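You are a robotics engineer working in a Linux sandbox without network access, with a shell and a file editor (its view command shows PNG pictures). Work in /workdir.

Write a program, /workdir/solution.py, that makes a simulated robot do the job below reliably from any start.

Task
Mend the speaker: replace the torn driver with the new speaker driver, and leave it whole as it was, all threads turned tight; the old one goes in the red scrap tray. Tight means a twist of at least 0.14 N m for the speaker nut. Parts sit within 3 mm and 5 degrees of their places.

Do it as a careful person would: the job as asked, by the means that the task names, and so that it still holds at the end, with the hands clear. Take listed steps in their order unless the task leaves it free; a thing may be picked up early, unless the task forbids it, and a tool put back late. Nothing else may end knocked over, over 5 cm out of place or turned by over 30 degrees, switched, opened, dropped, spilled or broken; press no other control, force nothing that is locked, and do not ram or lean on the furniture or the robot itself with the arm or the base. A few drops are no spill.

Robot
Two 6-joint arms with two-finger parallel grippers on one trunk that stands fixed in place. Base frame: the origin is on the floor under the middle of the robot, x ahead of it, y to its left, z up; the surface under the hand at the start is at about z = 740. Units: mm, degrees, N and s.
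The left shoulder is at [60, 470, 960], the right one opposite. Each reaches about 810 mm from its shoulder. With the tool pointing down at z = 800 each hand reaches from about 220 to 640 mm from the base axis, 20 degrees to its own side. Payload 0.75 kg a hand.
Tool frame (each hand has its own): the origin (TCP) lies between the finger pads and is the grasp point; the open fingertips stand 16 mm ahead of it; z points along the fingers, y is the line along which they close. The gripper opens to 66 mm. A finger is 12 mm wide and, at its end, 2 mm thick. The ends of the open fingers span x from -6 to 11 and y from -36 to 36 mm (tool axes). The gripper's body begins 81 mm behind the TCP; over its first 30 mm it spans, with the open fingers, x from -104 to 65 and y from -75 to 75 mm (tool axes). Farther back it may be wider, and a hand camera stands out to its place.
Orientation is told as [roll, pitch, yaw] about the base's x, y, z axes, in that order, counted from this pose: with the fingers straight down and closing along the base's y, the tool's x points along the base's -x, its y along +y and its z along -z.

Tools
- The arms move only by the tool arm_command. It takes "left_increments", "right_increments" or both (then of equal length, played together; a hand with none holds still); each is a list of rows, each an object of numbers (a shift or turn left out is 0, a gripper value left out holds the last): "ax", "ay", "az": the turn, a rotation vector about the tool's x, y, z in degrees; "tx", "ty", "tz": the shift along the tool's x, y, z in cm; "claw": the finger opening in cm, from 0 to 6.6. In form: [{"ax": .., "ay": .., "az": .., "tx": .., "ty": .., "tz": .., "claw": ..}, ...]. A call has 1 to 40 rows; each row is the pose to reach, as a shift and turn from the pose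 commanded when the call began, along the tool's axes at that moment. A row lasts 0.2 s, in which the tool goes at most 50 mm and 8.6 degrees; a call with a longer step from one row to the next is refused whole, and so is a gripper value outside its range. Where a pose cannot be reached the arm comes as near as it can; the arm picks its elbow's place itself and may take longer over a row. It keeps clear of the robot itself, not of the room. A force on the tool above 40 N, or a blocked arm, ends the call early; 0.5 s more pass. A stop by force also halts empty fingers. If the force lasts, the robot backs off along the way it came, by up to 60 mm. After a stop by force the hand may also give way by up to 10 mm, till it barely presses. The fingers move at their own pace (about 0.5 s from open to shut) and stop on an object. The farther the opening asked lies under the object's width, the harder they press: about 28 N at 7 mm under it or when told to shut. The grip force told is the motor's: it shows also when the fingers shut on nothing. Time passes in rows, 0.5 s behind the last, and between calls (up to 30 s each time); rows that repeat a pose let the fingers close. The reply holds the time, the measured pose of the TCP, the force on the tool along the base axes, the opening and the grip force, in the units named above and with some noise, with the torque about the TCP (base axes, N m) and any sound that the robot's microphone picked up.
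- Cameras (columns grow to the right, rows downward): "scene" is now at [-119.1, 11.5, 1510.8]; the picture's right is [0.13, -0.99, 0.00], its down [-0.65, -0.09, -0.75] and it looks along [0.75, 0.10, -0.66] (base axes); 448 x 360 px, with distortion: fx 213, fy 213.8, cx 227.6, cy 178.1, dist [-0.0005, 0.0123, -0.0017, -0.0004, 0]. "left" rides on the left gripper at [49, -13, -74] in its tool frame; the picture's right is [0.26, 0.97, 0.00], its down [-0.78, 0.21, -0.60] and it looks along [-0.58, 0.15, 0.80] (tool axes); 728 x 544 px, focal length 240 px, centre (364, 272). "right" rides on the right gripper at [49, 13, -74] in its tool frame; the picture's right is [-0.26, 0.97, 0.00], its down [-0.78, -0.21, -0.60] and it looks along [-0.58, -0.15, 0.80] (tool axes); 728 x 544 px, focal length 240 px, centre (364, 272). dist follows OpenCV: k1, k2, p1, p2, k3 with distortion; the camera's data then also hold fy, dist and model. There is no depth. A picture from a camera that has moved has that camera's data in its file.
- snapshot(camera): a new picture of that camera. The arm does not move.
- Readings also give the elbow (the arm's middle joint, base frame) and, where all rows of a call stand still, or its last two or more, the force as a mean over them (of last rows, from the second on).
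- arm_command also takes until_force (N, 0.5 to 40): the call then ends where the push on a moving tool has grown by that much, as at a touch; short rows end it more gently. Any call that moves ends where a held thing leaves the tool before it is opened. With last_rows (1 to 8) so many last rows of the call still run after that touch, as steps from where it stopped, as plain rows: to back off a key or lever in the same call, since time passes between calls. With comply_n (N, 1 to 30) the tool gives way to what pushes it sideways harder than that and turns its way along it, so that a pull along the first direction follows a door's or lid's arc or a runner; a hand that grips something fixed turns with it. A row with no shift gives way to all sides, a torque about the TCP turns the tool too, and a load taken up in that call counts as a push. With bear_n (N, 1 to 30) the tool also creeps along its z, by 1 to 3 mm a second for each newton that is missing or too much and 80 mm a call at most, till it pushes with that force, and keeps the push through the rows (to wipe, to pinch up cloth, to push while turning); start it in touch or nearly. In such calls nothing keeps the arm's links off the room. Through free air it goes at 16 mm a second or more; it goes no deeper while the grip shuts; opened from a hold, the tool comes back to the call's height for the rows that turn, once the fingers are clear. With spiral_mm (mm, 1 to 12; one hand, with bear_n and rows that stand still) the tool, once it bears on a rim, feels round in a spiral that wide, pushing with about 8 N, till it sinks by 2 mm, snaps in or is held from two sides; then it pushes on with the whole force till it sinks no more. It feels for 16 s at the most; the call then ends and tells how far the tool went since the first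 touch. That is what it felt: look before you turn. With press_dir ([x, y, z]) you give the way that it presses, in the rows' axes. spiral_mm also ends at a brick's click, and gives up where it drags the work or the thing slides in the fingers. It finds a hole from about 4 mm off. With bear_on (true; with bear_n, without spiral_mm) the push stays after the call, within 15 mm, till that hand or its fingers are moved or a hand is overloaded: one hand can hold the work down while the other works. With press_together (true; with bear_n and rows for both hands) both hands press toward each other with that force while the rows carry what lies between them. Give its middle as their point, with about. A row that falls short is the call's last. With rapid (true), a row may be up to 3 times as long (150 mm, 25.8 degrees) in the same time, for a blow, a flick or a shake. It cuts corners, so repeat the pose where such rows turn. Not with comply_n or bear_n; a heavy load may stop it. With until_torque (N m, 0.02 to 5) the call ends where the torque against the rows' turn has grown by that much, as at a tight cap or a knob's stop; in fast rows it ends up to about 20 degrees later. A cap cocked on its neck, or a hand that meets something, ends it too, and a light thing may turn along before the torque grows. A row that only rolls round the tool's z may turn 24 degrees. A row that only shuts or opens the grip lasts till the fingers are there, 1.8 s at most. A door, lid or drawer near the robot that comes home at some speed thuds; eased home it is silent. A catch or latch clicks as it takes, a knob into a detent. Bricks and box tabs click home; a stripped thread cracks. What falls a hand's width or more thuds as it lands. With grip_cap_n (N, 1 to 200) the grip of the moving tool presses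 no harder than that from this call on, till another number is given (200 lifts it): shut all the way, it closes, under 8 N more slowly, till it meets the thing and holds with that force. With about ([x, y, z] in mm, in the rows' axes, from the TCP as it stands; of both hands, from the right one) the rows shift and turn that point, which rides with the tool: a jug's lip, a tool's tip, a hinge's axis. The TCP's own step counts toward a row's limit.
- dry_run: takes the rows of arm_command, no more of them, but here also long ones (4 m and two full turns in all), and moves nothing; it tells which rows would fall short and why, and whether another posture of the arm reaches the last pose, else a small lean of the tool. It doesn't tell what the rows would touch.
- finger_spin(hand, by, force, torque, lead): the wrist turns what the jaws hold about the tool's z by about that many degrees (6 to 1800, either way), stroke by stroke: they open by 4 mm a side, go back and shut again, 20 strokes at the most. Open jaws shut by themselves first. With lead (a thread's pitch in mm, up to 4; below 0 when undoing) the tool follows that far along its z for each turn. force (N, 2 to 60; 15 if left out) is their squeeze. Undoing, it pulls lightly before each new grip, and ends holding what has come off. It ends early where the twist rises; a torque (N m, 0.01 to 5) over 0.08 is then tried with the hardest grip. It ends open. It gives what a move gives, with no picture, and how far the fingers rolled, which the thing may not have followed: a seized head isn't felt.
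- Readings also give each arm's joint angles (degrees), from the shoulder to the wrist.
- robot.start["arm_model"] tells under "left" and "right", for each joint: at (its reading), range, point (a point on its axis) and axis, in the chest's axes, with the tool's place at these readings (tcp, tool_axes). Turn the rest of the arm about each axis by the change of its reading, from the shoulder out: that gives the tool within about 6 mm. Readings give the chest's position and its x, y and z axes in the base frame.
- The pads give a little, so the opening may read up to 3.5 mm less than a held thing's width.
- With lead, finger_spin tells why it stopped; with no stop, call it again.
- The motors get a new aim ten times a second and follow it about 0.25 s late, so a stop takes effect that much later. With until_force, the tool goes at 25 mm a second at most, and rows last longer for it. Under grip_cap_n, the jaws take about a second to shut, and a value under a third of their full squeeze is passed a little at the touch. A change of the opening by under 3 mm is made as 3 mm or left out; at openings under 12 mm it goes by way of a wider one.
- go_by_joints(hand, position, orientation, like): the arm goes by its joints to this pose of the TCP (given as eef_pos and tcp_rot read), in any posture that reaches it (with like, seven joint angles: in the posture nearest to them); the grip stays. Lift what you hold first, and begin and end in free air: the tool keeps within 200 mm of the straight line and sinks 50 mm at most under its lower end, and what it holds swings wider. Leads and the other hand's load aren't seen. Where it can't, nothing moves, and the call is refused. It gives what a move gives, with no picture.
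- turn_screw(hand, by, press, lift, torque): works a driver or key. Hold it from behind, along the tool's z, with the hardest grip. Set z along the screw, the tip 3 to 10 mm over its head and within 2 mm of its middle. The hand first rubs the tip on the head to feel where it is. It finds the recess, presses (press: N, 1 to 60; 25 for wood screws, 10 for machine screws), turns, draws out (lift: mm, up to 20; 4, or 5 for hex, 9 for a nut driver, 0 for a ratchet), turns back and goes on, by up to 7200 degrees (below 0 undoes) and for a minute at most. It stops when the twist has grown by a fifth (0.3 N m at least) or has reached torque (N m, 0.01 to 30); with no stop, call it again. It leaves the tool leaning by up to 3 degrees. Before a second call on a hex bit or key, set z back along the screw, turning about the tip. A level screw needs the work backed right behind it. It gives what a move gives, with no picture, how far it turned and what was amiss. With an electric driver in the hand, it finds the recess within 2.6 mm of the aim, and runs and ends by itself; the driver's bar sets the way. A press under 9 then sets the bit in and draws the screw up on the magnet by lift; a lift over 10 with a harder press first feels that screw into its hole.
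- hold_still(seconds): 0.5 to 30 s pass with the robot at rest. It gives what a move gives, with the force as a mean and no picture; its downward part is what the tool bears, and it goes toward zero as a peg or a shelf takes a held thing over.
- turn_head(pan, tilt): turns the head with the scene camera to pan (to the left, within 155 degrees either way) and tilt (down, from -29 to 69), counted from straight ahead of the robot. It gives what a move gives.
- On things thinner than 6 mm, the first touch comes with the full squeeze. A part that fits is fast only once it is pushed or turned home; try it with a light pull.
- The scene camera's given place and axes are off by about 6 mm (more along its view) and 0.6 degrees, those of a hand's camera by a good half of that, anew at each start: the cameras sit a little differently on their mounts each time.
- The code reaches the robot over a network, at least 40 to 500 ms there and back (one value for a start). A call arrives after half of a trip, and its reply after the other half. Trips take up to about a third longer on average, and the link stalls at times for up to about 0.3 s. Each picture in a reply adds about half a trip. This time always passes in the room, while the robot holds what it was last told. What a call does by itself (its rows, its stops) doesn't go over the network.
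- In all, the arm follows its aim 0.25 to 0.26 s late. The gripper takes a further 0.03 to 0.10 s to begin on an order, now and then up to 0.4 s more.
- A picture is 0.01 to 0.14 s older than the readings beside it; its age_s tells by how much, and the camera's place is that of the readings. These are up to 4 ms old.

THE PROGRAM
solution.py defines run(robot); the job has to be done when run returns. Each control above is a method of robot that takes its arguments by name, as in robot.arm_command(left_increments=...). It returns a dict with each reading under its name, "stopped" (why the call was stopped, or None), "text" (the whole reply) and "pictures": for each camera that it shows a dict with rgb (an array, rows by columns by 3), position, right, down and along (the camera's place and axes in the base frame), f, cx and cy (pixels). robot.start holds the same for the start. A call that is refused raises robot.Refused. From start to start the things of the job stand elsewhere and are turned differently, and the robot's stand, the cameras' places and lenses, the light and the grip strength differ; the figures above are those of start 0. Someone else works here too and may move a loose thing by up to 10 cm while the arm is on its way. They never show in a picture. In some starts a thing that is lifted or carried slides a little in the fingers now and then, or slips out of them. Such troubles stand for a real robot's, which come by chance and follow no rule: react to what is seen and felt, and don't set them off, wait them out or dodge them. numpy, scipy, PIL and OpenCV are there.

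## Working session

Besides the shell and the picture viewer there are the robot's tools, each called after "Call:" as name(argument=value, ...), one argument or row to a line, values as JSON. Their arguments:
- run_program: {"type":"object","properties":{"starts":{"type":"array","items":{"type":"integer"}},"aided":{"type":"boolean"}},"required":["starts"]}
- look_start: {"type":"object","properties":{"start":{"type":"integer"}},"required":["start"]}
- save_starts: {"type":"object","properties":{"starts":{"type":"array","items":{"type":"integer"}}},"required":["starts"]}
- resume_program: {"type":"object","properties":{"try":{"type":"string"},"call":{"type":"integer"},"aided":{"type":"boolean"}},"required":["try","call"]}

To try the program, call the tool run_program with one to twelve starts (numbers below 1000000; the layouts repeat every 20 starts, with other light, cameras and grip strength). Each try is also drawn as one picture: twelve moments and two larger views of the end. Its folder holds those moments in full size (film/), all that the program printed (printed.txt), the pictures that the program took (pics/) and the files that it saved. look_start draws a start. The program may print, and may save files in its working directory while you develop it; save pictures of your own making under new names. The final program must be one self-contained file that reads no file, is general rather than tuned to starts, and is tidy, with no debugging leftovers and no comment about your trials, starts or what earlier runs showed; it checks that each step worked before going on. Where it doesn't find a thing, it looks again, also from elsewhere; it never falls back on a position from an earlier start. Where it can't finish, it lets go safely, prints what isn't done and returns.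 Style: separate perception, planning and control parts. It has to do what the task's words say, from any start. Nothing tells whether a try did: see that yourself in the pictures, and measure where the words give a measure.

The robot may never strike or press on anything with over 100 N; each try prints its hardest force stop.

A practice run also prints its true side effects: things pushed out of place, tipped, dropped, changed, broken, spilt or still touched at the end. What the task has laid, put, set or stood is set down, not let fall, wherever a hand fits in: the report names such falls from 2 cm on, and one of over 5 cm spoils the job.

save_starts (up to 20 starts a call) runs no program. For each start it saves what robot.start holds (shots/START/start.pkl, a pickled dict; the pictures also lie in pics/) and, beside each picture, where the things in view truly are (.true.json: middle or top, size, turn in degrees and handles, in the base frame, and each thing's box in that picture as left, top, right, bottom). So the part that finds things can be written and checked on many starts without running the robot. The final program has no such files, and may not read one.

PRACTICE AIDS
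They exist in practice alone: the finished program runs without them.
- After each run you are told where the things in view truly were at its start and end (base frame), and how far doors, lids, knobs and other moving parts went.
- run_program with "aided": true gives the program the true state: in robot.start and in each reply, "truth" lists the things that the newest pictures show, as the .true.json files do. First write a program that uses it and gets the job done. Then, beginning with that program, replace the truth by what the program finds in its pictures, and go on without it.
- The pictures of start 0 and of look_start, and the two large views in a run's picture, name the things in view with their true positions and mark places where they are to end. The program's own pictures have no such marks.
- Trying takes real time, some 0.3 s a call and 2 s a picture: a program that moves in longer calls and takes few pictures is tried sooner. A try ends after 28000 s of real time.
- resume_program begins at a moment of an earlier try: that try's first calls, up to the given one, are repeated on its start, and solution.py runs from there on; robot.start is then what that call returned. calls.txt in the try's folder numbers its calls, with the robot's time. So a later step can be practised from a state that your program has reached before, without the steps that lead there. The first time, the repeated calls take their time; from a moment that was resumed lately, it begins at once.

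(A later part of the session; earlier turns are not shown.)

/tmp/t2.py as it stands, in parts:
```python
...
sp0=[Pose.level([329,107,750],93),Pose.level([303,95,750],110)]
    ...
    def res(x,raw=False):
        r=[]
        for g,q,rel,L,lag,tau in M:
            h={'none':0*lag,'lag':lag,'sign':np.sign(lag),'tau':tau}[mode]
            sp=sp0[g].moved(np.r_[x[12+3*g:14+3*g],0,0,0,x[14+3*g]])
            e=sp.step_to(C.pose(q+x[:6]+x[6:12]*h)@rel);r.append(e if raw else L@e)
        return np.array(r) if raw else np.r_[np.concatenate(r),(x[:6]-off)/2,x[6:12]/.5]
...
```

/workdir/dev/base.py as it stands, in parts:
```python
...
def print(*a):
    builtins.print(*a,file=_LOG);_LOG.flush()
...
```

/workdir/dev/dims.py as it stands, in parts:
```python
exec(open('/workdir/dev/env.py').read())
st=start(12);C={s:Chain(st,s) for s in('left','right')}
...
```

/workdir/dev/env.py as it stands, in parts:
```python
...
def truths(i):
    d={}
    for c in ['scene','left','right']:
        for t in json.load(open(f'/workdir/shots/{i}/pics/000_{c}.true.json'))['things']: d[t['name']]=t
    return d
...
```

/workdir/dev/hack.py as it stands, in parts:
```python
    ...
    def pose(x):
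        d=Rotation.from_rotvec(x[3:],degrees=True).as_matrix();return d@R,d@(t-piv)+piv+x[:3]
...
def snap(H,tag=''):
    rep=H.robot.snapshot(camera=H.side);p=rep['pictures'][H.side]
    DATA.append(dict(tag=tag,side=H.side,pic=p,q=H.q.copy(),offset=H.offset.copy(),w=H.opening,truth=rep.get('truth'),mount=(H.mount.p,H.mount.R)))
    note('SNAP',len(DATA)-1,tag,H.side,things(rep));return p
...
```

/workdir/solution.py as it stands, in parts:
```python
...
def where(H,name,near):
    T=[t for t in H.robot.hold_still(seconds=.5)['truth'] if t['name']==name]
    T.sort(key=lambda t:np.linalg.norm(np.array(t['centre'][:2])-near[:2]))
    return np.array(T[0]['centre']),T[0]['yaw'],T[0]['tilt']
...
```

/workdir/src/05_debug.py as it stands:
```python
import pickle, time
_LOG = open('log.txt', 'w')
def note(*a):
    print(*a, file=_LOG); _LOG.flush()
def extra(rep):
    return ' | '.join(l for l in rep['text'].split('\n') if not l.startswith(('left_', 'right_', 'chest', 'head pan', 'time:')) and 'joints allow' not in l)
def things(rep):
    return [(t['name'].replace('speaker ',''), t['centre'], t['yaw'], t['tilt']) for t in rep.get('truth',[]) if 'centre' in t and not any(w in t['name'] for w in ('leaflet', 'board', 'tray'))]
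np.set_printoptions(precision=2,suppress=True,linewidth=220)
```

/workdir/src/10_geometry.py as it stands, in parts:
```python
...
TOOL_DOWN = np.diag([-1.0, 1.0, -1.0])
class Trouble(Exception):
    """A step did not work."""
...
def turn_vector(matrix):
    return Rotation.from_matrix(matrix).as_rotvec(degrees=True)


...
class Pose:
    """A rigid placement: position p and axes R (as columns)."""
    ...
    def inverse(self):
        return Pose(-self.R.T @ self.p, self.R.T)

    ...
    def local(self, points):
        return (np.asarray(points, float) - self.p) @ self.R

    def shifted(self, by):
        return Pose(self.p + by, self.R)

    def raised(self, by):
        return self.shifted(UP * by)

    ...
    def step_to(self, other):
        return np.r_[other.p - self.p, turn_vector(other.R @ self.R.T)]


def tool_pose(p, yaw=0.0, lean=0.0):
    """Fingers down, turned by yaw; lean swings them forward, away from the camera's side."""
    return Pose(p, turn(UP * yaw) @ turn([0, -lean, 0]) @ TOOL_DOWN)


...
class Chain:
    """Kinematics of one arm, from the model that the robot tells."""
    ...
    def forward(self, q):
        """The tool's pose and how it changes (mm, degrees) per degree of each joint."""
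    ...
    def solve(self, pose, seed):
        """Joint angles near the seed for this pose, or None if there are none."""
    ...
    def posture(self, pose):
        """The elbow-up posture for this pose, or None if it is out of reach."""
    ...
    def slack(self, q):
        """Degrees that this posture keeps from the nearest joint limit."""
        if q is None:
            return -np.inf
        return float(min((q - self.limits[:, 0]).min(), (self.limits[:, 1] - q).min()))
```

```bash
cd /workdir; cat >> /tmp/t2.py <<'E'
mode='none';s=least_squares(res,np.r_[off,np.zeros(12)],loss='soft_l1',f_scale=2)
for e,(g,q,rel,L,lag,tau) in zip(res(s.x,True),M):
    t=C.pose(q+off);loc=sp0[g].local(t.p);x=np.clip(loc[0],-70,70)
    print(loc.round(),(e[:3]+np.radians(np.cross(e[3:],sp0[g].R@[x,0,62])))@sp0[g].R,e[3:]@sp0[g].R)
E
python3 /tmp/t2.py | tail -23
```

```text
[ -4.   3. 186.] [-0.15  0.14 -0.65] [-0.06 -0.42  0.05]
[  0.   7. 134.] [ 0.11  0.04 -0.83] [-0.55 -0.27 -0.05]
[ 70.  -0. 150.] [-0.23  0.09  0.62] [-0.11 -1.09 -0.16]
[ 75.   4. 114.] [-0.25 -0.16  0.19] [-1.5  -0.43 -0.03]
[-65.   9. 143.] [-0.24 -0.11 -1.33] [ 0.23 -0.52  0.04]
[-73.   6. 117.] [ 0.41 -0.16 -1.39] [-0.02 -0.45 -0.05]
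[-70.   2. 110.] [ 0.26  0.09 -1.06] [-0.06 -0.45 -0.05]
[-70.   1.  86.] [ 0.34  0.1  -0.9 ] [ 0.18 -0.44 -0.01]
[-68.   0. 117.] [-0.02  0.07 -1.38] [ 0.18 -0.42 -0.04]
[ -3.  -0. 153.] [-0.4   0.09 -0.64] [ 0.36 -0.37 -0.04]
[ 70.   2. 114.] [-0.17 -0.4   0.26] [-1.52 -0.26 -0.06]
[ 1.  3. 95.] [-0.56 -0.27 -0.23] [-0.51 -0.26 -0.  ]
[-68.  -0. 116.] [0.07 0.25 0.11] [-0.89  0.03  0.02]
[-28.   3.  99.] [0.71 0.45 0.61] [-0.82  0.42  0.06]
[  1.   2. 150.] [-0.11  0.12  2.31] [-1.    1.05  0.06]
[ 29.   2. 102.] [ 0.64  0.04 -0.6 ] [-0.24 -0.01 -0.06]
[ 73.   2. 115.] [0.71 0.11 1.16] [-1.08  1.28  0.25]
[-24.   3.  89.] [-1.19  0.07  2.67] [-0.68  0.56  0.  ]
[-71.   3. 121.] [ 0.58  0.58 -0.66] [-0.57 -0.4  -0.13]
[-28.   2. 105.] [-0.75 -0.01  2.22] [-0.79  0.34  0.04]
[  1.   1. 155.] [0.42 0.36 2.25] [-0.95  0.98 -0.07]
[ 27.   3. 105.] [ 0.58 -0.08  0.54] [-0.61  0.64 -0.17]
[-27.  -1.  91.] [0.9  0.18 0.75] [0.24 0.43 0.22]
```

```bash
cd /workdir; cat > src/40_control.py <<'E'


# =============================================================================
# Control: one arm
# =============================================================================

OPEN = 66.0
JOINT_PLAY = np.array([0.25, 0.62, 0.22, 0.14, 0.10, 0.22])      # degrees that friction holds a joint back
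JOINT_STIFFNESS = np.radians([60, 200, 180, 70, 55, 20])         # N m a degree
QUIVER_PHASES = np.radians([0, 90, 90, 180, 270, 45])


def eased(count):
    """Shares of a way that start and end gently."""
    shares = np.arange(1, count + 1) / count
    return 0.5 * shares + 0.5 * shares ** 2 * (3 - 2 * shares)


class Hand:
    """Moves one arm. Poses given to it are true ones: it allows for the joints' misreading,
    for their friction and for their giving way under a load."""

    def __init__(self, robot, side):
        self.robot, self.side = robot, side
        self.chain = Chain(robot.start, side)
        self.q = np.array(robot.start[side + "_joint angles"], float)[Chain.JOINTS]
        self.offset = np.zeros(6)   # true joint angles less the read ones
        self.lag = np.zeros(6)      # commanded joint angles less the read ones
        self.lift = 0.0             # upward force that the hand is to exert
        self.held = None            # the thing in the fingers
        self.hold = None            # and its pose in the tool's frame
        self.absorb(robot.start)

    def absorb(self, reply):
        """Takes over the readings of a reply."""
        side = self.side
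        axes = Rotation.from_euler("xyz", reply[side + "_tcp_rot"], degrees=True).as_matrix()
        rough = np.array(reply[side + "_joint angles"], float)[Chain.JOINTS]
        exact = self.chain.solve(Pose(reply[side + "_eef_pos"], axes @ TOOL_DOWN), rough)
        q = rough if exact is None or np.abs(exact - rough).max() > 1.0 else exact
        self.lag = self.lag - (q - self.q)
        self.q = q
        self.opening = float(reply[side + "_grip_width"])
        self.force = np.array(reply[side + "_force"], float)
        self.torque = np.array(reply[side + "_ft_torque"], float)
        self.stopped, self.text = reply["stopped"], reply["text"]

    @property
    def pose(self):
        return self.chain.pose(self.q + self.offset)

    def sag(self, q):
        """The lag with which the joints exert the wanted upward force."""
        return np.degrees(self.chain.forward(q)[1][2]) * self.lift / 1000 / JOINT_STIFFNESS

    def rows(self, commands, opening=None):
        """Rows for arm_command that lead through these commanded joint angles."""
        start = self.chain.pose(self.q + self.lag).inverse()
        rows = []
        for q in commands:
            step = start @ self.chain.pose(q)
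            row = dict(zip(("tx", "ty", "tz", "ax", "ay", "az"),
                           map(float, np.r_[step.p / 10, turn_vector(step.R)])))
            if opening is not None:
                row["claw"] = float(np.clip(opening, 0, OPEN)) / 10
            rows.append(row)
        return rows

    def spaced(self, commands):
        """Splits steps that are too long for one row."""
        result, last = [], self.q + self.lag
        for q in commands:
            step = self.chain.pose(last).step_to(self.chain.pose(q))
            count = int(max(np.linalg.norm(step[:3]) / 44, np.linalg.norm(step[3:]) / 7.8,
                            np.abs(q - last).max() / 12)) + 1
            if np.abs(q - last)[:5].max() < 1e-6:
                count = int(abs(q[5] - last[5]) / 23) + 1
            result += [last + (q - last) * k / count for k in range(1, count + 1)]
            last = q
        return result

    def send(self, commands, opening=None, free=False, **options):
        """Plays commanded joint angles; free tells that the hand meets nothing. False if it was stopped."""
        commands = self.spaced(commands)
        for first in range(0, len(commands), 40):
            part = commands[first:first + 40]
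            reply = self.robot.arm_command(**{self.side + "_increments": self.rows(part, opening)}, **options)
            self.lag = part[-1] - self.q
            self.absorb(reply)
            note(f"  {self.side[0]} t={reply['time']} n={len(part)} p={self.pose.p.round(1)} lag={self.lag.round(1)} F={self.force} T={self.torque} w={self.opening} {options} {extra(reply)}")  # DBG
            if self.stopped or free:
                sag = self.sag(self.q)
                self.lag = sag + np.clip(self.lag - sag, -JOINT_PLAY, JOINT_PLAY)
            if self.stopped:
                break
        return not self.stopped

    def path(self, goal, pace):
        """Read joint angles along the straight way to a pose, about pace mm apart."""
        start, q = self.pose, self.q + self.offset
        near = np.abs(start.step_to(goal)).max() < 15
        end = self.chain.solve(goal, q) if near else self.chain.posture(goal)
        if self.chain.slack(end) < 0:
            raise Trouble(f"the {self.side} hand cannot reach {goal.p.round()}")
        count = int(np.ceil(1.3 * max(np.linalg.norm(goal.p - start.p) / pace, np.abs(end - q).max() / 7, 0.5)))
        path = []
        for share in eased(count):
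            seed = q + (end - q) * share
            straight = self.chain.solve(Pose(start.p + (goal.p - start.p) * share, self.chain.pose(seed).R), seed)
            usable = self.chain.slack(straight) > 0 and np.abs(straight - seed).max() < 40
            path.append((straight if usable else seed) - self.offset)
        return path

    def led(self, path):
        """Commands that make the joints follow a path: each leads by its friction's play."""
        commands, last, lead = [], self.q, self.lag - self.sag(self.q)
        for q in path:
            moving = np.abs(q - last) > 0.03
            lead, last = np.where(moving, np.sign(q - last) * JOINT_PLAY, lead), np.where(moving, q, last)
            commands.append(q + self.sag(q) + lead)
        return commands

    def quivering(self, path, strengths):
        """Commands that shake the joints along a path, so that their friction does not hold them back."""
        return [q + self.sag(q) + strength * JOINT_PLAY * np.sin(np.pi / 2 * k + QUIVER_PHASES)
                for k, (q, strength) in enumerate(zip(path, strengths))]

    def move(self, goal, pace=30.0, opening=None, free=True):
        """Goes straight to a pose."""
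        return self.send(self.led(self.path(goal, pace)), opening, free)

    def settle(self, goal, tolerance=0.6, tries=5):
        """Works off what is left to a pose in free air; returns the sideways error."""
        for _ in range(tries):
            error = self.pose.step_to(goal)
            if np.linalg.norm(error[:2]) < tolerance and abs(error[2]) < 2 * tolerance \
                    and np.linalg.norm(error[3:]) < tolerance:
                break
            self.move(goal, 10.0)
        return float(np.linalg.norm(self.pose.step_to(goal)[:2]))

    def grip(self, opening, **options):
        """Moves the fingers alone."""
        self.send([self.q + self.lag] * 2, opening, **options)
E
cat > dev/e4.py <<'E'
def run(robot):
    L=Hand(robot,'left');rng=np.random.default_rng(0)
    base=tool_pose([365,110,900],90)
    L.move(base)
    def err(g): return g.step_to(L.pose)
    def report(name,E):
        E=np.array(E);print(name,'mean',E.mean(0),'rms',np.sqrt((E**2).mean(0)),'lat',np.sort(np.hypot(E[:,0],E[:,1])).round(1))
    q0=L.q.copy()
    # creep and true centre
    for A in (1.6,2.2):
        E=[]
        for i in range(8):
            g=base.shifted(rng.uniform(-4,4,3));q=L.path(g,10)[-1];n=20
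            L.send(L.quivering([q]*n,np.linspace(A,0.4,n))+[q]);E.append(np.r_[err(g),L.lag])
        E=np.array(E);print('decay',A,'mean',E.mean(0),'std',E.std(0))
    L.lag=L.lag-E[:,6:].mean(0)
    for name in('led','decay'):
        E=[];E2=[]
        for i in range(10):
            g=base.shifted(rng.uniform(-3,3,3));q=L.path(g,10)[-1]
            if name=='led': L.move(g,10,free=False)
            else: L.send(L.quivering([q]*12,np.linspace(1.8,0.6,12))+[q])
            E.append(err(g));L.absorb(robot.hold_still(seconds=3));E2.append(err(g))
        report(name,E);report(name+' later',E2)
    # quiver amplitude
    q=L.path(base,10)[-1]
    for A in(1.0,1.5,2.0):
        P=[]
        for n in(9,10,11,12):
            L.send(L.quivering([q]*n,[A]*n));P.append(err(base)[:3])
        print('amp',A,np.array(P).round(1).tolist())
    # descents
    for name,A in(('led',0),('quiver',1.3),('quiver',1.8)):
        E=[]
        for i in range(6):
            g=base.shifted(rng.uniform(-3,3,3));L.move(g.raised(8),10,free=False);q=L.path(g.raised(8),10)[-1]
            L.send(L.quivering([q]*12,np.linspace(1.8,0.6,12))+[q])
            if name=='led': L.move(g,3,free=False)
            else:
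                p=L.path(g,1.3);p+=[p[-1]]*8;L.send(L.quivering(p,np.r_[[A]*(len(p)-8),np.linspace(A,0.5,8)])+[p[-1]])
            E.append(err(g))
        report('descent '+name+str(A),E)
E
cat > b.sh <<'E'
cat src/10_geometry.py src/05_debug.py src/[2-5]*.py dev/$1.py > solution.py
E
sh b.sh e4
```

```text
(no output)
```

Call:
run_program(
  starts=[12,4],
)

```text
start 12: the program ran to its end; ended at 356 s after 123 calls; force stops 0; side effects: none; picture: runs/019_start12/film.png
truly, at the start (base frame, mm): speaker body middle [326.0, 106.0, 789.0], turned -88.0 degrees; speaker driver middle [393.0, 342.0, 763.0], turned -19.0 degrees; speaker grille middle [326.0, 106.0, 817.0], turned -88.0 degrees; red scrap tray top [322.0, -188.0, 744.0], turned -74.0 degrees; scrap tray middle [322.0, -188.0, 750.0], turned -74.0 degrees; work board middle [461.0, 208.0, 745.0], turned -88.0 degrees; speaker leaflet middle [635.0, 213.0, 883.0], turned -88.0 degrees
truly, at the end (base frame, mm): speaker body middle [326.0, 106.0, 789.0], turned -88.0 degrees; speaker driver middle [393.0, 342.0, 763.0], turned -19.0 degrees; speaker grille middle [326.0, 106.0, 817.0], turned -88.0 degrees; red scrap tray top [322.0, -188.0, 744.0], turned -74.0 degrees; work board middle [461.0, 208.0, 745.0], turned -88.0 degrees; scrap tray middle [322.0, -188.0, 750.0], turned -74.0 degrees; speaker leaflet middle [635.0, 213.0, 883.0], turned -88.0 degrees
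decay 1.6 mean [ 0.22 -0.74 -2.6   0.1   0.23  0.23  0.01 -0.45  0.22 -0.11  0.   -0.18] std [0.42 0.59 0.93 0.1  0.08 0.08 0.05 0.1  0.14 0.06 0.16 0.06]
decay 2.2 mean [ 0.12 -0.92 -2.88  0.16  0.21  0.23 -0.04 -0.51  0.26 -0.06 -0.02 -0.24] std [0.6  0.34 0.69 0.21 0.11 0.1  0.07 0.13 0.14 0.08 0.22 0.09]
led mean [ 0.26  0.64 -0.26 -0.01  0.02  0.06] rms [0.94 1.37 1.07 0.11 0.18 0.1 ] lat [0.3 0.5 0.8 0.8 0.9 1.8 2.  2.1 2.4 2.8]
led later mean [ 0.38  0.53 -0.08 -0.03 -0.01  0.07] rms [0.65 1.07 0.84 0.05 0.15 0.09] lat [0.2 0.3 0.8 0.9 1.  1.1 1.3 1.3 1.9 2.1]
decay mean [ 0.48 -0.25  0.14 -0.11 -0.06  0.02] rms [0.87 0.92 1.16 0.21 0.16 0.06] lat [0.1 0.7 1.  1.1 1.2 1.3 1.4 1.5 1.6 1.8]
decay later mean [ 0.4  -0.17  0.31 -0.1  -0.07  0.01] rms [0.78 0.69 1.1  0.21 0.17 0.05] lat [0.2 0.5 0.7 0.9 0.9 1.  1.2 1.2 1.3 1.6]
amp 1.0 [[0.3, 0.4, 0.6], [-0.0, 0.8, 1.1], [-0.0, 1.6, 0.7], [0.4, 0.0, 0.2]]
amp 1.5 [[0.8, 0.0, -0.7], [-0.2, 1.6, 0.2], [0.1, 1.2, 1.3], [0.2, -0.9, 1.9]]
amp 2.0 [[-0.5, 0.5, -3.7], [-0.1, 1.5, -0.8], [1.4, 0.0, 4.3], [-0.2, 0.5, 0.7]]
descent led0 mean [ 0.83 -0.56  1.58 -0.18 -0.22  0.03] rms [1.01 0.85 1.81 0.23 0.26 0.1 ] lat [0.2 1.2 1.2 1.3 1.5 2. ]
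descent quiver1.3 mean [ 0.1  -0.47  1.94 -0.22 -0.18 -0.05] rms [0.77 0.51 2.02 0.23 0.24 0.09] lat [0.7 0.7 0.7 1.  1.1 1.1]
descent quiver1.8 mean [-0.51  0.1   0.38 -0.03 -0.   -0.03] rms [0.73 0.46 0.7  0.16 0.15 0.08] lat [0.4 0.9 0.9 1.  1.  1. ]

start 4: the program ran to its end; ended at 357 s after 123 calls; force stops 0; side effects: none; picture: runs/019_start4/film.png
truly, at the start (base frame, mm): speaker body middle [422.0, 101.0, 789.0], turned -120.0 degrees; speaker driver middle [393.0, -67.0, 763.0], turned -46.0 degrees; speaker grille middle [422.0, 101.0, 817.0], turned -120.0 degrees; red scrap tray top [398.0, -292.0, 744.0], turned -86.0 degrees; scrap tray middle [398.0, -292.0, 750.0], turned -86.0 degrees; work board middle [452.0, 130.0, 745.0], turned -91.0 degrees; speaker leaflet middle [626.0, 128.0, 883.0], turned -91.0 degrees
truly, at the end (base frame, mm): speaker body middle [422.0, 101.0, 789.0], turned -120.0 degrees; speaker driver middle [393.0, -67.0, 763.0], turned -46.0 degrees; speaker grille middle [422.0, 101.0, 817.0], turned -120.0 degrees; red scrap tray top [398.0, -292.0, 744.0], turned -86.0 degrees; work board middle [452.0, 130.0, 745.0], turned -91.0 degrees; speaker leaflet middle [626.0, 128.0, 883.0], turned -91.0 degrees; scrap tray middle [398.0, -292.0, 750.0], turned -86.0 degrees
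decay 1.6 mean [ 0.44 -1.06 -1.93  0.09  0.1   0.26 -0.03 -0.42  0.3  -0.02 -0.02 -0.29] std [0.33 0.9  0.95 0.15 0.1  0.09 0.05 0.09 0.14 0.07 0.12 0.07]
decay 2.2 mean [ 0.72 -0.72 -2.45  0.14  0.08  0.24 -0.   -0.45  0.26  0.03  0.04 -0.25] std [0.61 0.44 0.41 0.07 0.08 0.09 0.06 0.1  0.12 0.04 0.14 0.06]
led mean [-0.15 -0.82  0.39 -0.    0.04  0.04] rms [0.94 1.26 1.57 0.27 0.24 0.06] lat [0.1 0.3 1.  1.3 1.4 1.5 1.9 2.1 2.2 2.3]
led later mean [-0.15 -0.94  0.56 -0.03  0.    0.02] rms [0.78 1.18 1.5  0.23 0.23 0.06] lat [0.9 1.  1.2 1.2 1.5 1.5 1.5 1.5 1.7 1.8]
decay mean [-0.13 -0.46  0.12 -0.07  0.    0.  ] rms [0.62 0.66 0.82 0.16 0.15 0.08] lat [0.1 0.3 0.4 0.6 0.8 1.  1.1 1.2 1.2 1.4]
decay later mean [-0.15 -0.45  0.35 -0.09 -0.01  0.01] rms [0.57 0.59 0.9  0.16 0.14 0.08] lat [0.1 0.2 0.2 0.6 0.6 0.8 0.9 1.2 1.2 1.2]
amp 1.0 [[0.1, -0.3, 0.1], [-0.5, 0.1, 0.3], [-0.9, 0.6, -0.1], [0.3, -1.6, 1.2]]
amp 1.5 [[-0.0, -0.8, -1.3], [0.4, 0.1, -0.9], [-0.5, 0.3, 2.6], [-0.8, -0.2, 0.2]]
amp 2.0 [[-0.6, 0.5, -5.0], [-1.0, 0.7, -0.9], [-1.1, -1.1, 5.9], [1.4, -0.6, 1.5]]
descent led0 mean [ 1.1  -1.04  1.68 -0.12 -0.12  0.03] rms [1.26 1.08 1.84 0.17 0.17 0.06] lat [0.7 1.1 1.3 1.9 1.9 2.4]
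descent quiver1.3 mean [ 0.1  -1.06  1.66 -0.25 -0.12  0.03] rms [0.62 1.21 1.71 0.28 0.18 0.06] lat [1.  1.  1.1 1.2 1.4 2.2]
descent quiver1.8 mean [-0.11 -0.37  0.62  0.02  0.03  0.02] rms [0.46 0.58 0.71 0.11 0.1  0.07] lat [0.3 0.5 0.8 0.8 0.9 1. ]
```

```bash
cd /workdir; ls src dev runs | head -80; sed -n 1,30p runs/019_start12/log.txt | cut -c1-220; python3 - <<'E'
exec(open('dev/env.py').read())
for i in range(20):
    T=truths(i);print(i,{k.replace('speaker ',''):(t['centre'][:2],t['yaw']) for k,t in T.items() if 'centre' in t and 'grille' not in k})
print(T['work board'],T['speaker leaflet']);st=start(0);print(st.keys());print({k:(v if k!='rgb' else v.shape) for k,v in st['pictures']['scene'].items()})
E
```

```text
dev:
base.py
cal.py
cal13.pkl
cal19.pkl
cal4.pkl
calb13.pkl
calb19.pkl
calb4.pkl
col.py
dims.py
e1.py
e2.py
e3.py
e4.py
ef.py
env.py
fing.pkl
fing.py
hack.py
lib.py
mont.py
show.py
state12.pkl

runs:
002_start1
003_start0
004_start0
005_start0
005_start1
005_start2
006_start1
006_start3
006_start4
006_start6
006_start9
007_start4
008_start13
008_start19
008_start4
009_start4
010_start12
011_start12
012_start12
013_start12
014_start12
015_start12
016_start12
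017_start12
018_start12
019_start12
019_start4

src:
05_debug.py
10_geometry.py
20_camera.py
22_parts.py
24_fit.py
26_survey.py
40_control.py
  l t=4.0 n=17 p=[364.2 111.3 896.1] lag=[ 0.2  0.2 -0.3 -0.  -0.3  0.5] F=[-3.3  5.3  0.4] T=[ 0.    0.06 -0.04] w=65.9 {} 
  l t=8.8 n=21 p=[366.5 107.7 895.3] lag=[ 0.  -0.3  0.3 -0.  -0.1 -0.3] F=[ 0.5 -1.2 -0.8] T=[0.06 0.1  0.05] w=65.9 {} 
  l t=13.6 n=21 p=[361.8 112.5 901.7] lag=[ 0.1 -0.3  0.2 -0.1 -0.1 -0.2] F=[-0.6  0.9 -0.8] T=[-0.01  0.03 -0.02] w=65.9 {} 
  l t=18.4 n=21 p=[365.8 110.  898. ] lag=[-0.1 -0.4  0.3 -0.2  0.1 -0.1] F=[-0.9  1.2 -1. ] T=[-0.1  -0.01  0.03] w=65.9 {} 
  l t=23.2 n=21 p=[368.5 111.1 893.4] lag=[-0.1 -0.5  0.3 -0.1 -0.  -0.1] F=[ 1.  -2.3  1.3] T=[0.05 0.05 0.03] w=65.9 {} 
  l t=28.0 n=21 p=[367.8 105.9 897.8] lag=[ 0.  -0.4 -0.1 -0.1  0.3 -0.2] F=[ 1.7 -2.4  0.4] T=[0.02 0.04 0.02] w=65.9 {} 
  l t=32.8 n=21 p=[362.  112.7 897.3] lag=[-0.  -0.5  0.2 -0.1 -0.2 -0.2] F=[-0.6  1.7 -1. ] T=[-0.03 -0.04  0.04] w=65.9 {} 
  l t=37.6 n=21 p=[364.4 108.4 893.8] lag=[ 0.1 -0.6  0.4 -0.1 -0.1 -0.2] F=[-0.1  0.9  0. ] T=[-0.07  0.01 -0.04] w=65.9 {} 
  l t=42.5 n=21 p=[362.2 110.7 897.5] lag=[ 0.  -0.5  0.2 -0.2  0.1 -0.2] F=[-0.8  0.9 -0.5] T=[-0.06 -0.03  0.  ] w=65.9 {} 
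  l t=47.3 n=21 p=[365.9 108.7 900.8] lag=[-0.  -0.6  0.3  0.  -0.2 -0.3] F=[ 0.   0.2 -0.2] T=[-0.06 -0.02  0.06] w=65.9 {} 
  l t=52.1 n=21 p=[368.  110.3 897.6] lag=[-0.2 -0.6  0.2 -0.  -0.1 -0.2] F=[-1.7  1.8 -1.8] T=[-0.03 -0.02 -0.02] w=65.9 {} 
  l t=56.9 n=21 p=[366.7 107.7 893.7] lag=[-0.  -0.5  0.2 -0.2  0.2 -0.2] F=[ 0.8 -1.6  0.3] T=[0.06 0.01 0.04] w=65.9 {} 
  l t=61.7 n=21 p=[368.1 109.2 895.1] lag=[ 0.1 -0.6  0.3 -0.2  0.1 -0.1] F=[ 1.7 -0.9  0.3] T=[ 0.02  0.09 -0.03] w=65.9 {} 
  l t=66.5 n=21 p=[364.6 112.6 900.5] lag=[-0.1 -0.5  0.2 -0.  -0.2 -0.4] F=[ 1.4 -1.  -0.6] T=[0.02 0.04 0.04] w=65.9 {} 
  l t=71.3 n=21 p=[364.5 109.3 897.3] lag=[ 0.  -0.2  0.1 -0.1  0.2 -0.2] F=[-0.1  0.  -0.2] T=[0.01 0.04 0.01] w=65.9 {} 
  l t=76.1 n=21 p=[365.8 107.8 896.6] lag=[-0.1 -0.6  0.5  0.  -0.4 -0.3] F=[-0.4  0.6 -0.5] T=[0.03 0.06 0.02] w=65.9 {} 
  l t=80.9 n=21 p=[368.  107.1 898.3] lag=[-0.1 -0.4  0.1 -0.   0.2 -0.2] F=[-1.5  1.2 -0.9] T=[-0.04  0.05  0.04] w=65.9 {} 
  l t=81.9 n=2 p=[364.1 111.2 902.2] lag=[ 0.3 -0.9  0.8  0.  -0.4  0.2] F=[ 4.7 -5.4 -0.1] T=[-0.01  0.06 -0.04] w=65.9 {} 
  l t=86.3 n=1 p=[363.7 112.3 898.7] lag=[-0.2  0.8  0.2  0.1 -0.1 -0.2] F=[-1.3  0.2  1.3] T=[-0.05 -0.01  0.05] w=65.9 {} 
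  l t=90.7 n=1 p=[364.4 110.  899.5] lag=[ 0.5  0.8 -0.5  0.   0.1  0.3] F=[-4.   5.8 -0.2] T=[ 0.    0.04 -0.07] w=65.9 {} 
  l t=95.2 n=1 p=[366.7 107.9 897.1] lag=[-0.3  0.5  0.   0.  -0.3 -0.4] F=[-4.8  4.   0.9] T=[0.01 0.02 0.1 ] w=65.9 {} 
  l t=99.6 n=1 p=[366.4 107.9 898.1] lag=[ 0.4 -0.8  0.6  0.1 -0.2  0.2] F=[ 4.5 -6.  -0.7] T=[-0.02  0.07 -0.08] w=65.9 {} 
  l t=103.9 n=1 p=[364.8 109.2 900.2] lag=[-0.2 -0.8 -0.2 -0.  -0.2 -0.2] F=[ 0.6 -2.  -2. ] T=[0.11 0.03 0.05] w=65.9 {} 
  l t=108.3 n=1 p=[364. 113. 899.] lag=[-0.1 -0.4 -0.2  0.   0.5 -0.2] F=[ 5.1 -6.1 -0.6] T=[-0.01  0.07  0.02] w=65.9 {} 
  l t=112.6 n=1 p=[362.5 113.2 901. ] lag=[ 0.5  0.8 -0.9  0.1  0.5  0.4] F=[-3.9  4.7 -0.8] T=[-0.02 -0.05 -0.05] w=65.9 {} 
  l t=117.0 n=1 p=[363.8 112.7 900.4] lag=[-0.3  0.8 -0.4 -0.2  0.  -0.2] F=[-2.4  1.9  1.3] T=[0.06 0.06 0.08] w=65.9 {} 
  l t=121.3 n=1 p=[363.9 113.4 900.6] lag=[ 0.5  0.8 -1.1 -0.3  0.6  0.4] F=[-3.1  5.  -1.1] T=[-0.09 -0.05 -0.08] w=65.9 {} 
  l t=128.1 n=13 p=[366.3 110.6 902. ] lag=[-0.   0.2 -0.2 -0.1 -0.2  0. ] F=[-2.   2.1 -1.1] T=[-0.09 -0.01  0.  ] w=65.9 {} 
  l t=134.9 n=13 p=[366.1 110.4 902.8] lag=[ 0.1  0.1  0.  -0.1  0.1  0.1] F=[-1.7  1.3  0.2] T=[-0.06 -0.04  0.03] w=65.9 {} 
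  l t=141.7 n=13 p=[365.4 110.2 901. ] lag=[ 0.1 -0.2  0.2 -0.2  0.2  0.1] F=[ 3.1 -3.9 -0.1] T=[0.06 0.04 0.05] w=65.9 {} 
0 {'body': ([518.0, 199.0], -121.0), 'driver': ([446.0, -21.0], 27.0), 'work board': ([541.0, 184.0], -94.0), 'leaflet': ([714.0, 173.0], -94.0), 'scrap tray': ([558.0, -215.0], -94.0)}
1 {'body': ([492.0, 384.0], -72.0), 'driver': ([509.0, 171.0], 33.0), 'work board': ([542.0, 226.0], -91.0), 'scrap tray': ([565.0, -197.0], -117.0)}
2 {'body': ([437.0, 280.0], -131.0), 'driver': ([552.0, 124.0], -155.0), 'work board': ([551.0, 243.0], -93.0), 'leaflet': ([724.0, 233.0], -93.0), 'scrap tray': ([547.0, -194.0], -71.0)}
3 {'body': ([476.0, 279.0], -107.0), 'driver': ([308.0, 161.0], -125.0), 'work board': ([463.0, 148.0], -92.0), 'leaflet': ([637.0, 141.0], -92.0), 'scrap tray': ([390.0, -284.0], -111.0)}
4 {'body': ([422.0, 101.0], -120.0), 'driver': ([393.0, -67.0], -46.0), 'scrap tray': ([398.0, -292.0], -86.0), 'work board': ([452.0, 130.0], -91.0), 'leaflet': ([626.0, 128.0], -91.0)}
5 {'body': ([462.0, 209.0], -113.0), 'driver': ([336.0, 98.0], 37.0), 'work board': ([479.0, 125.0], -89.0), 'leaflet': ([652.0, 128.0], -89.0), 'scrap tray': ([452.0, -304.0], -117.0)}
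6 {'body': ([428.0, 383.0], -137.0), 'driver': ([392.0, 137.0], 125.0), 'scrap tray': ([444.0, -163.0], -95.0), 'work board': ([448.0, 240.0], -91.0), 'leaflet': ([621.0, 236.0], -91.0)}
7 {'body': ([521.0, -102.0], -87.0), 'driver': ([445.0, 188.0], 90.0), 'scrap tray': ([450.0, -361.0], -98.0), 'work board': ([527.0, 99.0], -89.0)}
8 {'body': ([456.0, 229.0], -72.0), 'driver': ([430.0, 22.0], -41.0), 'scrap tray': ([427.0, -215.0], -76.0), 'work board': ([454.0, 206.0], -88.0), 'leaflet': ([627.0, 211.0], -88.0)}
9 {'body': ([308.0, -23.0], -100.0), 'driver': ([451.0, 195.0], 68.0), 'scrap tray': ([404.0, -289.0], -74.0), 'work board': ([468.0, 144.0], -90.0), 'leaflet': ([641.0, 144.0], -90.0)}
10 {'body': ([410.0, 86.0], -110.0), 'driver': ([394.0, -73.0], 132.0), 'work board': ([447.0, 18.0], -90.0), 'leaflet': ([621.0, 19.0], -90.0), 'scrap tray': ([475.0, -382.0], -80.0)}
11 {'body': ([429.0, 184.0], -58.0), 'driver': ([598.0, 269.0], 142.0), 'scrap tray': ([544.0, -235.0], -60.0), 'work board': ([585.0, 189.0], -94.0)}
12 {'body': ([326.0, 106.0], -88.0), 'driver': ([393.0, 342.0], -19.0), 'scrap tray': ([322.0, -188.0], -74.0), 'work board': ([461.0, 208.0], -88.0), 'leaflet': ([635.0, 213.0], -88.0)}
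13 {'body': ([448.0, 166.0], -133.0), 'driver': ([498.0, -118.0], -148.0), 'work board': ([521.0, 68.0], -86.0), 'scrap tray': ([436.0, -394.0], -122.0), 'leaflet': ([695.0, 81.0], -86.0)}
14 {'body': ([399.0, 286.0], -73.0), 'driver': ([452.0, 108.0], 46.0), 'work board': ([495.0, 175.0], -90.0), 'leaflet': ([669.0, 175.0], -90.0), 'scrap tray': ([566.0, -235.0], -117.0)}
15 {'body': ([412.0, 229.0], -65.0), 'driver': ([476.0, 20.0], -113.0), 'scrap tray': ([545.0, -238.0], -90.0), 'work board': ([577.0, 169.0], -86.0)}
16 {'body': ([519.0, 265.0], -69.0), 'driver': ([402.0, 249.0], -121.0), 'scrap tray': ([532.0, -178.0], -85.0), 'work board': ([526.0, 268.0], -89.0), 'leaflet': ([700.0, 272.0], -89.0)}
17 {'body': ([507.0, 185.0], -58.0), 'driver': ([583.0, 17.0], -85.0), 'work board': ([547.0, 97.0], -86.0), 'scrap tray': ([589.0, -324.0], -87.0), 'leaflet': ([720.0, 108.0], -86.0)}
18 {'body': ([402.0, 194.0], -43.0), 'driver': ([459.0, -58.0], -66.0), 'work board': ([478.0, 143.0], -84.0), 'scrap tray': ([427.0, -270.0], -81.0), 'leaflet': ([651.0, 160.0], -84.0)}
19 {'body': ([390.0, 91.0], -59.0), 'driver': ([522.0, -113.0], -22.0), 'work board': ([522.0, 89.0], -92.0), 'scrap tray': ([530.0, -321.0], -54.0), 'leaflet': ([695.0, 82.0], -92.0)}
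{'name': 'work board', 'centre': [522.0, 89.0, 745.0], 'size': [630.0, 550.0, 10.0], 'yaw': -92.0, 'tilt': 0, 'foot_top_z': [740.0, 750.0], 'box': [231, 0, 728, 351]} {'name': 'speaker leaflet', 'centre': [695.0, 82.0, 883.0], 'size': [420.0, 193.0, 265.0], 'yaw': -92.0, 'tilt': 0, 'foot_top_z': [750.0, 1015.0], 'box': [391, 278, 723, 506]}
dict_keys(['stopped', 'text', 'time', 'left_eef_pos', 'left_tcp_rot', 'left_force', 'left_ft_torque', 'left_grip_width', 'left_grasp_force', 'left_joint angles', 'left_elbow', 'right_eef_pos', 'right_tcp_rot', 'right_force', 'right_ft_torque', 'right_grip_width', 'right_grasp_force', 'right_joint angles', 'right_elbow', 'chest position', 'chest axes', 'head pan, tilt', 'pictures', 'arm_model'])
{'position': array([-119.1,   11.5, 1510.8]), 'right': array([ 0.13, -0.99,  0.  ]), 'down': array([-0.65, -0.09, -0.75]), 'along': array([ 0.75,  0.1 , -0.66]), 'f': 213.0, 'cx': 227.6, 'cy': 178.1, 'fy': 213.8, 'dist': array([-0.  ,  0.01, -0.  , -0.  ,  0.  ]), 'model': 'radial', 'age_s': 0.027, 'rgb': (360, 448, 3)}
```

```bash
cd /workdir; cat > /tmp/t3.py <<'E'
exec(open('/workdir/dev/env.py').read())
import re
for k in(12,4):
    C=Chain(start(k),'left');X=[];Y=[]
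    for l in open(f'runs/019_start{k}/log.txt').readlines()[18:]:
        m=re.match(r'  ([lr]) t=.*p=\[([^\]]*)\] lag=\[([^\]]*)\] F=\[([^\]]*)\] T=\[([^\]]*)\]',l)
        if m:
            p,lag,F,T=[np.array(m[i].split(),float) for i in(2,3,4,5)];t,J=C.forward(C.posture(tool_pose(p,90)))
            X.append(lag);Y.append(-(J[:3].T@F*180/np.pi/1000+J[3:].T@T))
    X=np.array(X);Y=np.array(Y)
    for j in range(6):
        a=np.polyfit(X[:,j],Y[:,j],1);print(k,j,'K',round(np.degrees(a[0])),'zero lag',round(-a[1]/a[0],2),'noise Nm',(Y[:,j]-np.polyval(a,X[:,j])).std().round(3),'deg',((Y[:,j]-np.polyval(a,X[:,j])).std()/a[0]).round(2),'range',np.percentile(X[:,j],[3,97]),np.percentile(Y[:,j],[3,97]))
    print(C.limits.T)
E
python3 /tmp/t3.py
```

```text
12 0 K 25 zero lag -0.06 noise Nm 0.211 deg 0.48 range [-0.35  0.5 ] [-0.35  0.46]
12 1 K 35 zero lag 0.41 noise Nm 0.519 deg 0.86 range [-0.8  0.8] [-1.38  0.99]
12 2 K 126 zero lag -0.07 noise Nm 0.776 deg 0.35 range [-0.8  0.5] [-1.99  2.05]
12 3 K -2 zero lag -0.14 noise Nm 0.108 deg -2.65 range [-0.2  0.2] [-0.19  0.18]
12 4 K 14 zero lag -0.33 noise Nm 0.681 deg 2.85 range [-0.3  0.5] [-1.25  1.47]
12 5 K 10 zero lag 0.02 noise Nm 0.031 deg 0.18 range [-0.3  0.4] [-0.08  0.08]
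[[-175. -104.    2. -175. -105. -175.]
 [ 175.   70.  178.  175.  126.  175.]]
4 0 K 27 zero lag 0.0 noise Nm 0.238 deg 0.5 range [-0.4  0.3] [-0.5   0.45]
4 1 K 40 zero lag 0.22 noise Nm 0.507 deg 0.73 range [-0.9   0.75] [-1.34  0.92]
4 2 K 117 zero lag 0.09 noise Nm 0.823 deg 0.4 range [-0.45  0.7 ] [-1.65  1.97]
4 3 K 4 zero lag 0.37 noise Nm 0.114 deg 1.51 range [-0.2   0.15] [-0.23  0.18]
4 4 K 53 zero lag -0.19 noise Nm 0.599 deg 0.65 range [-0.4  0.3] [-1.08  1.32]
4 5 K 9 zero lag -0.01 noise Nm 0.032 deg 0.2 range [-0.4  0.3] [-0.09  0.08]
[[-175. -104.    2. -175. -105. -175.]
 [ 175.   70.  178.  175.  126.  175.]]
```

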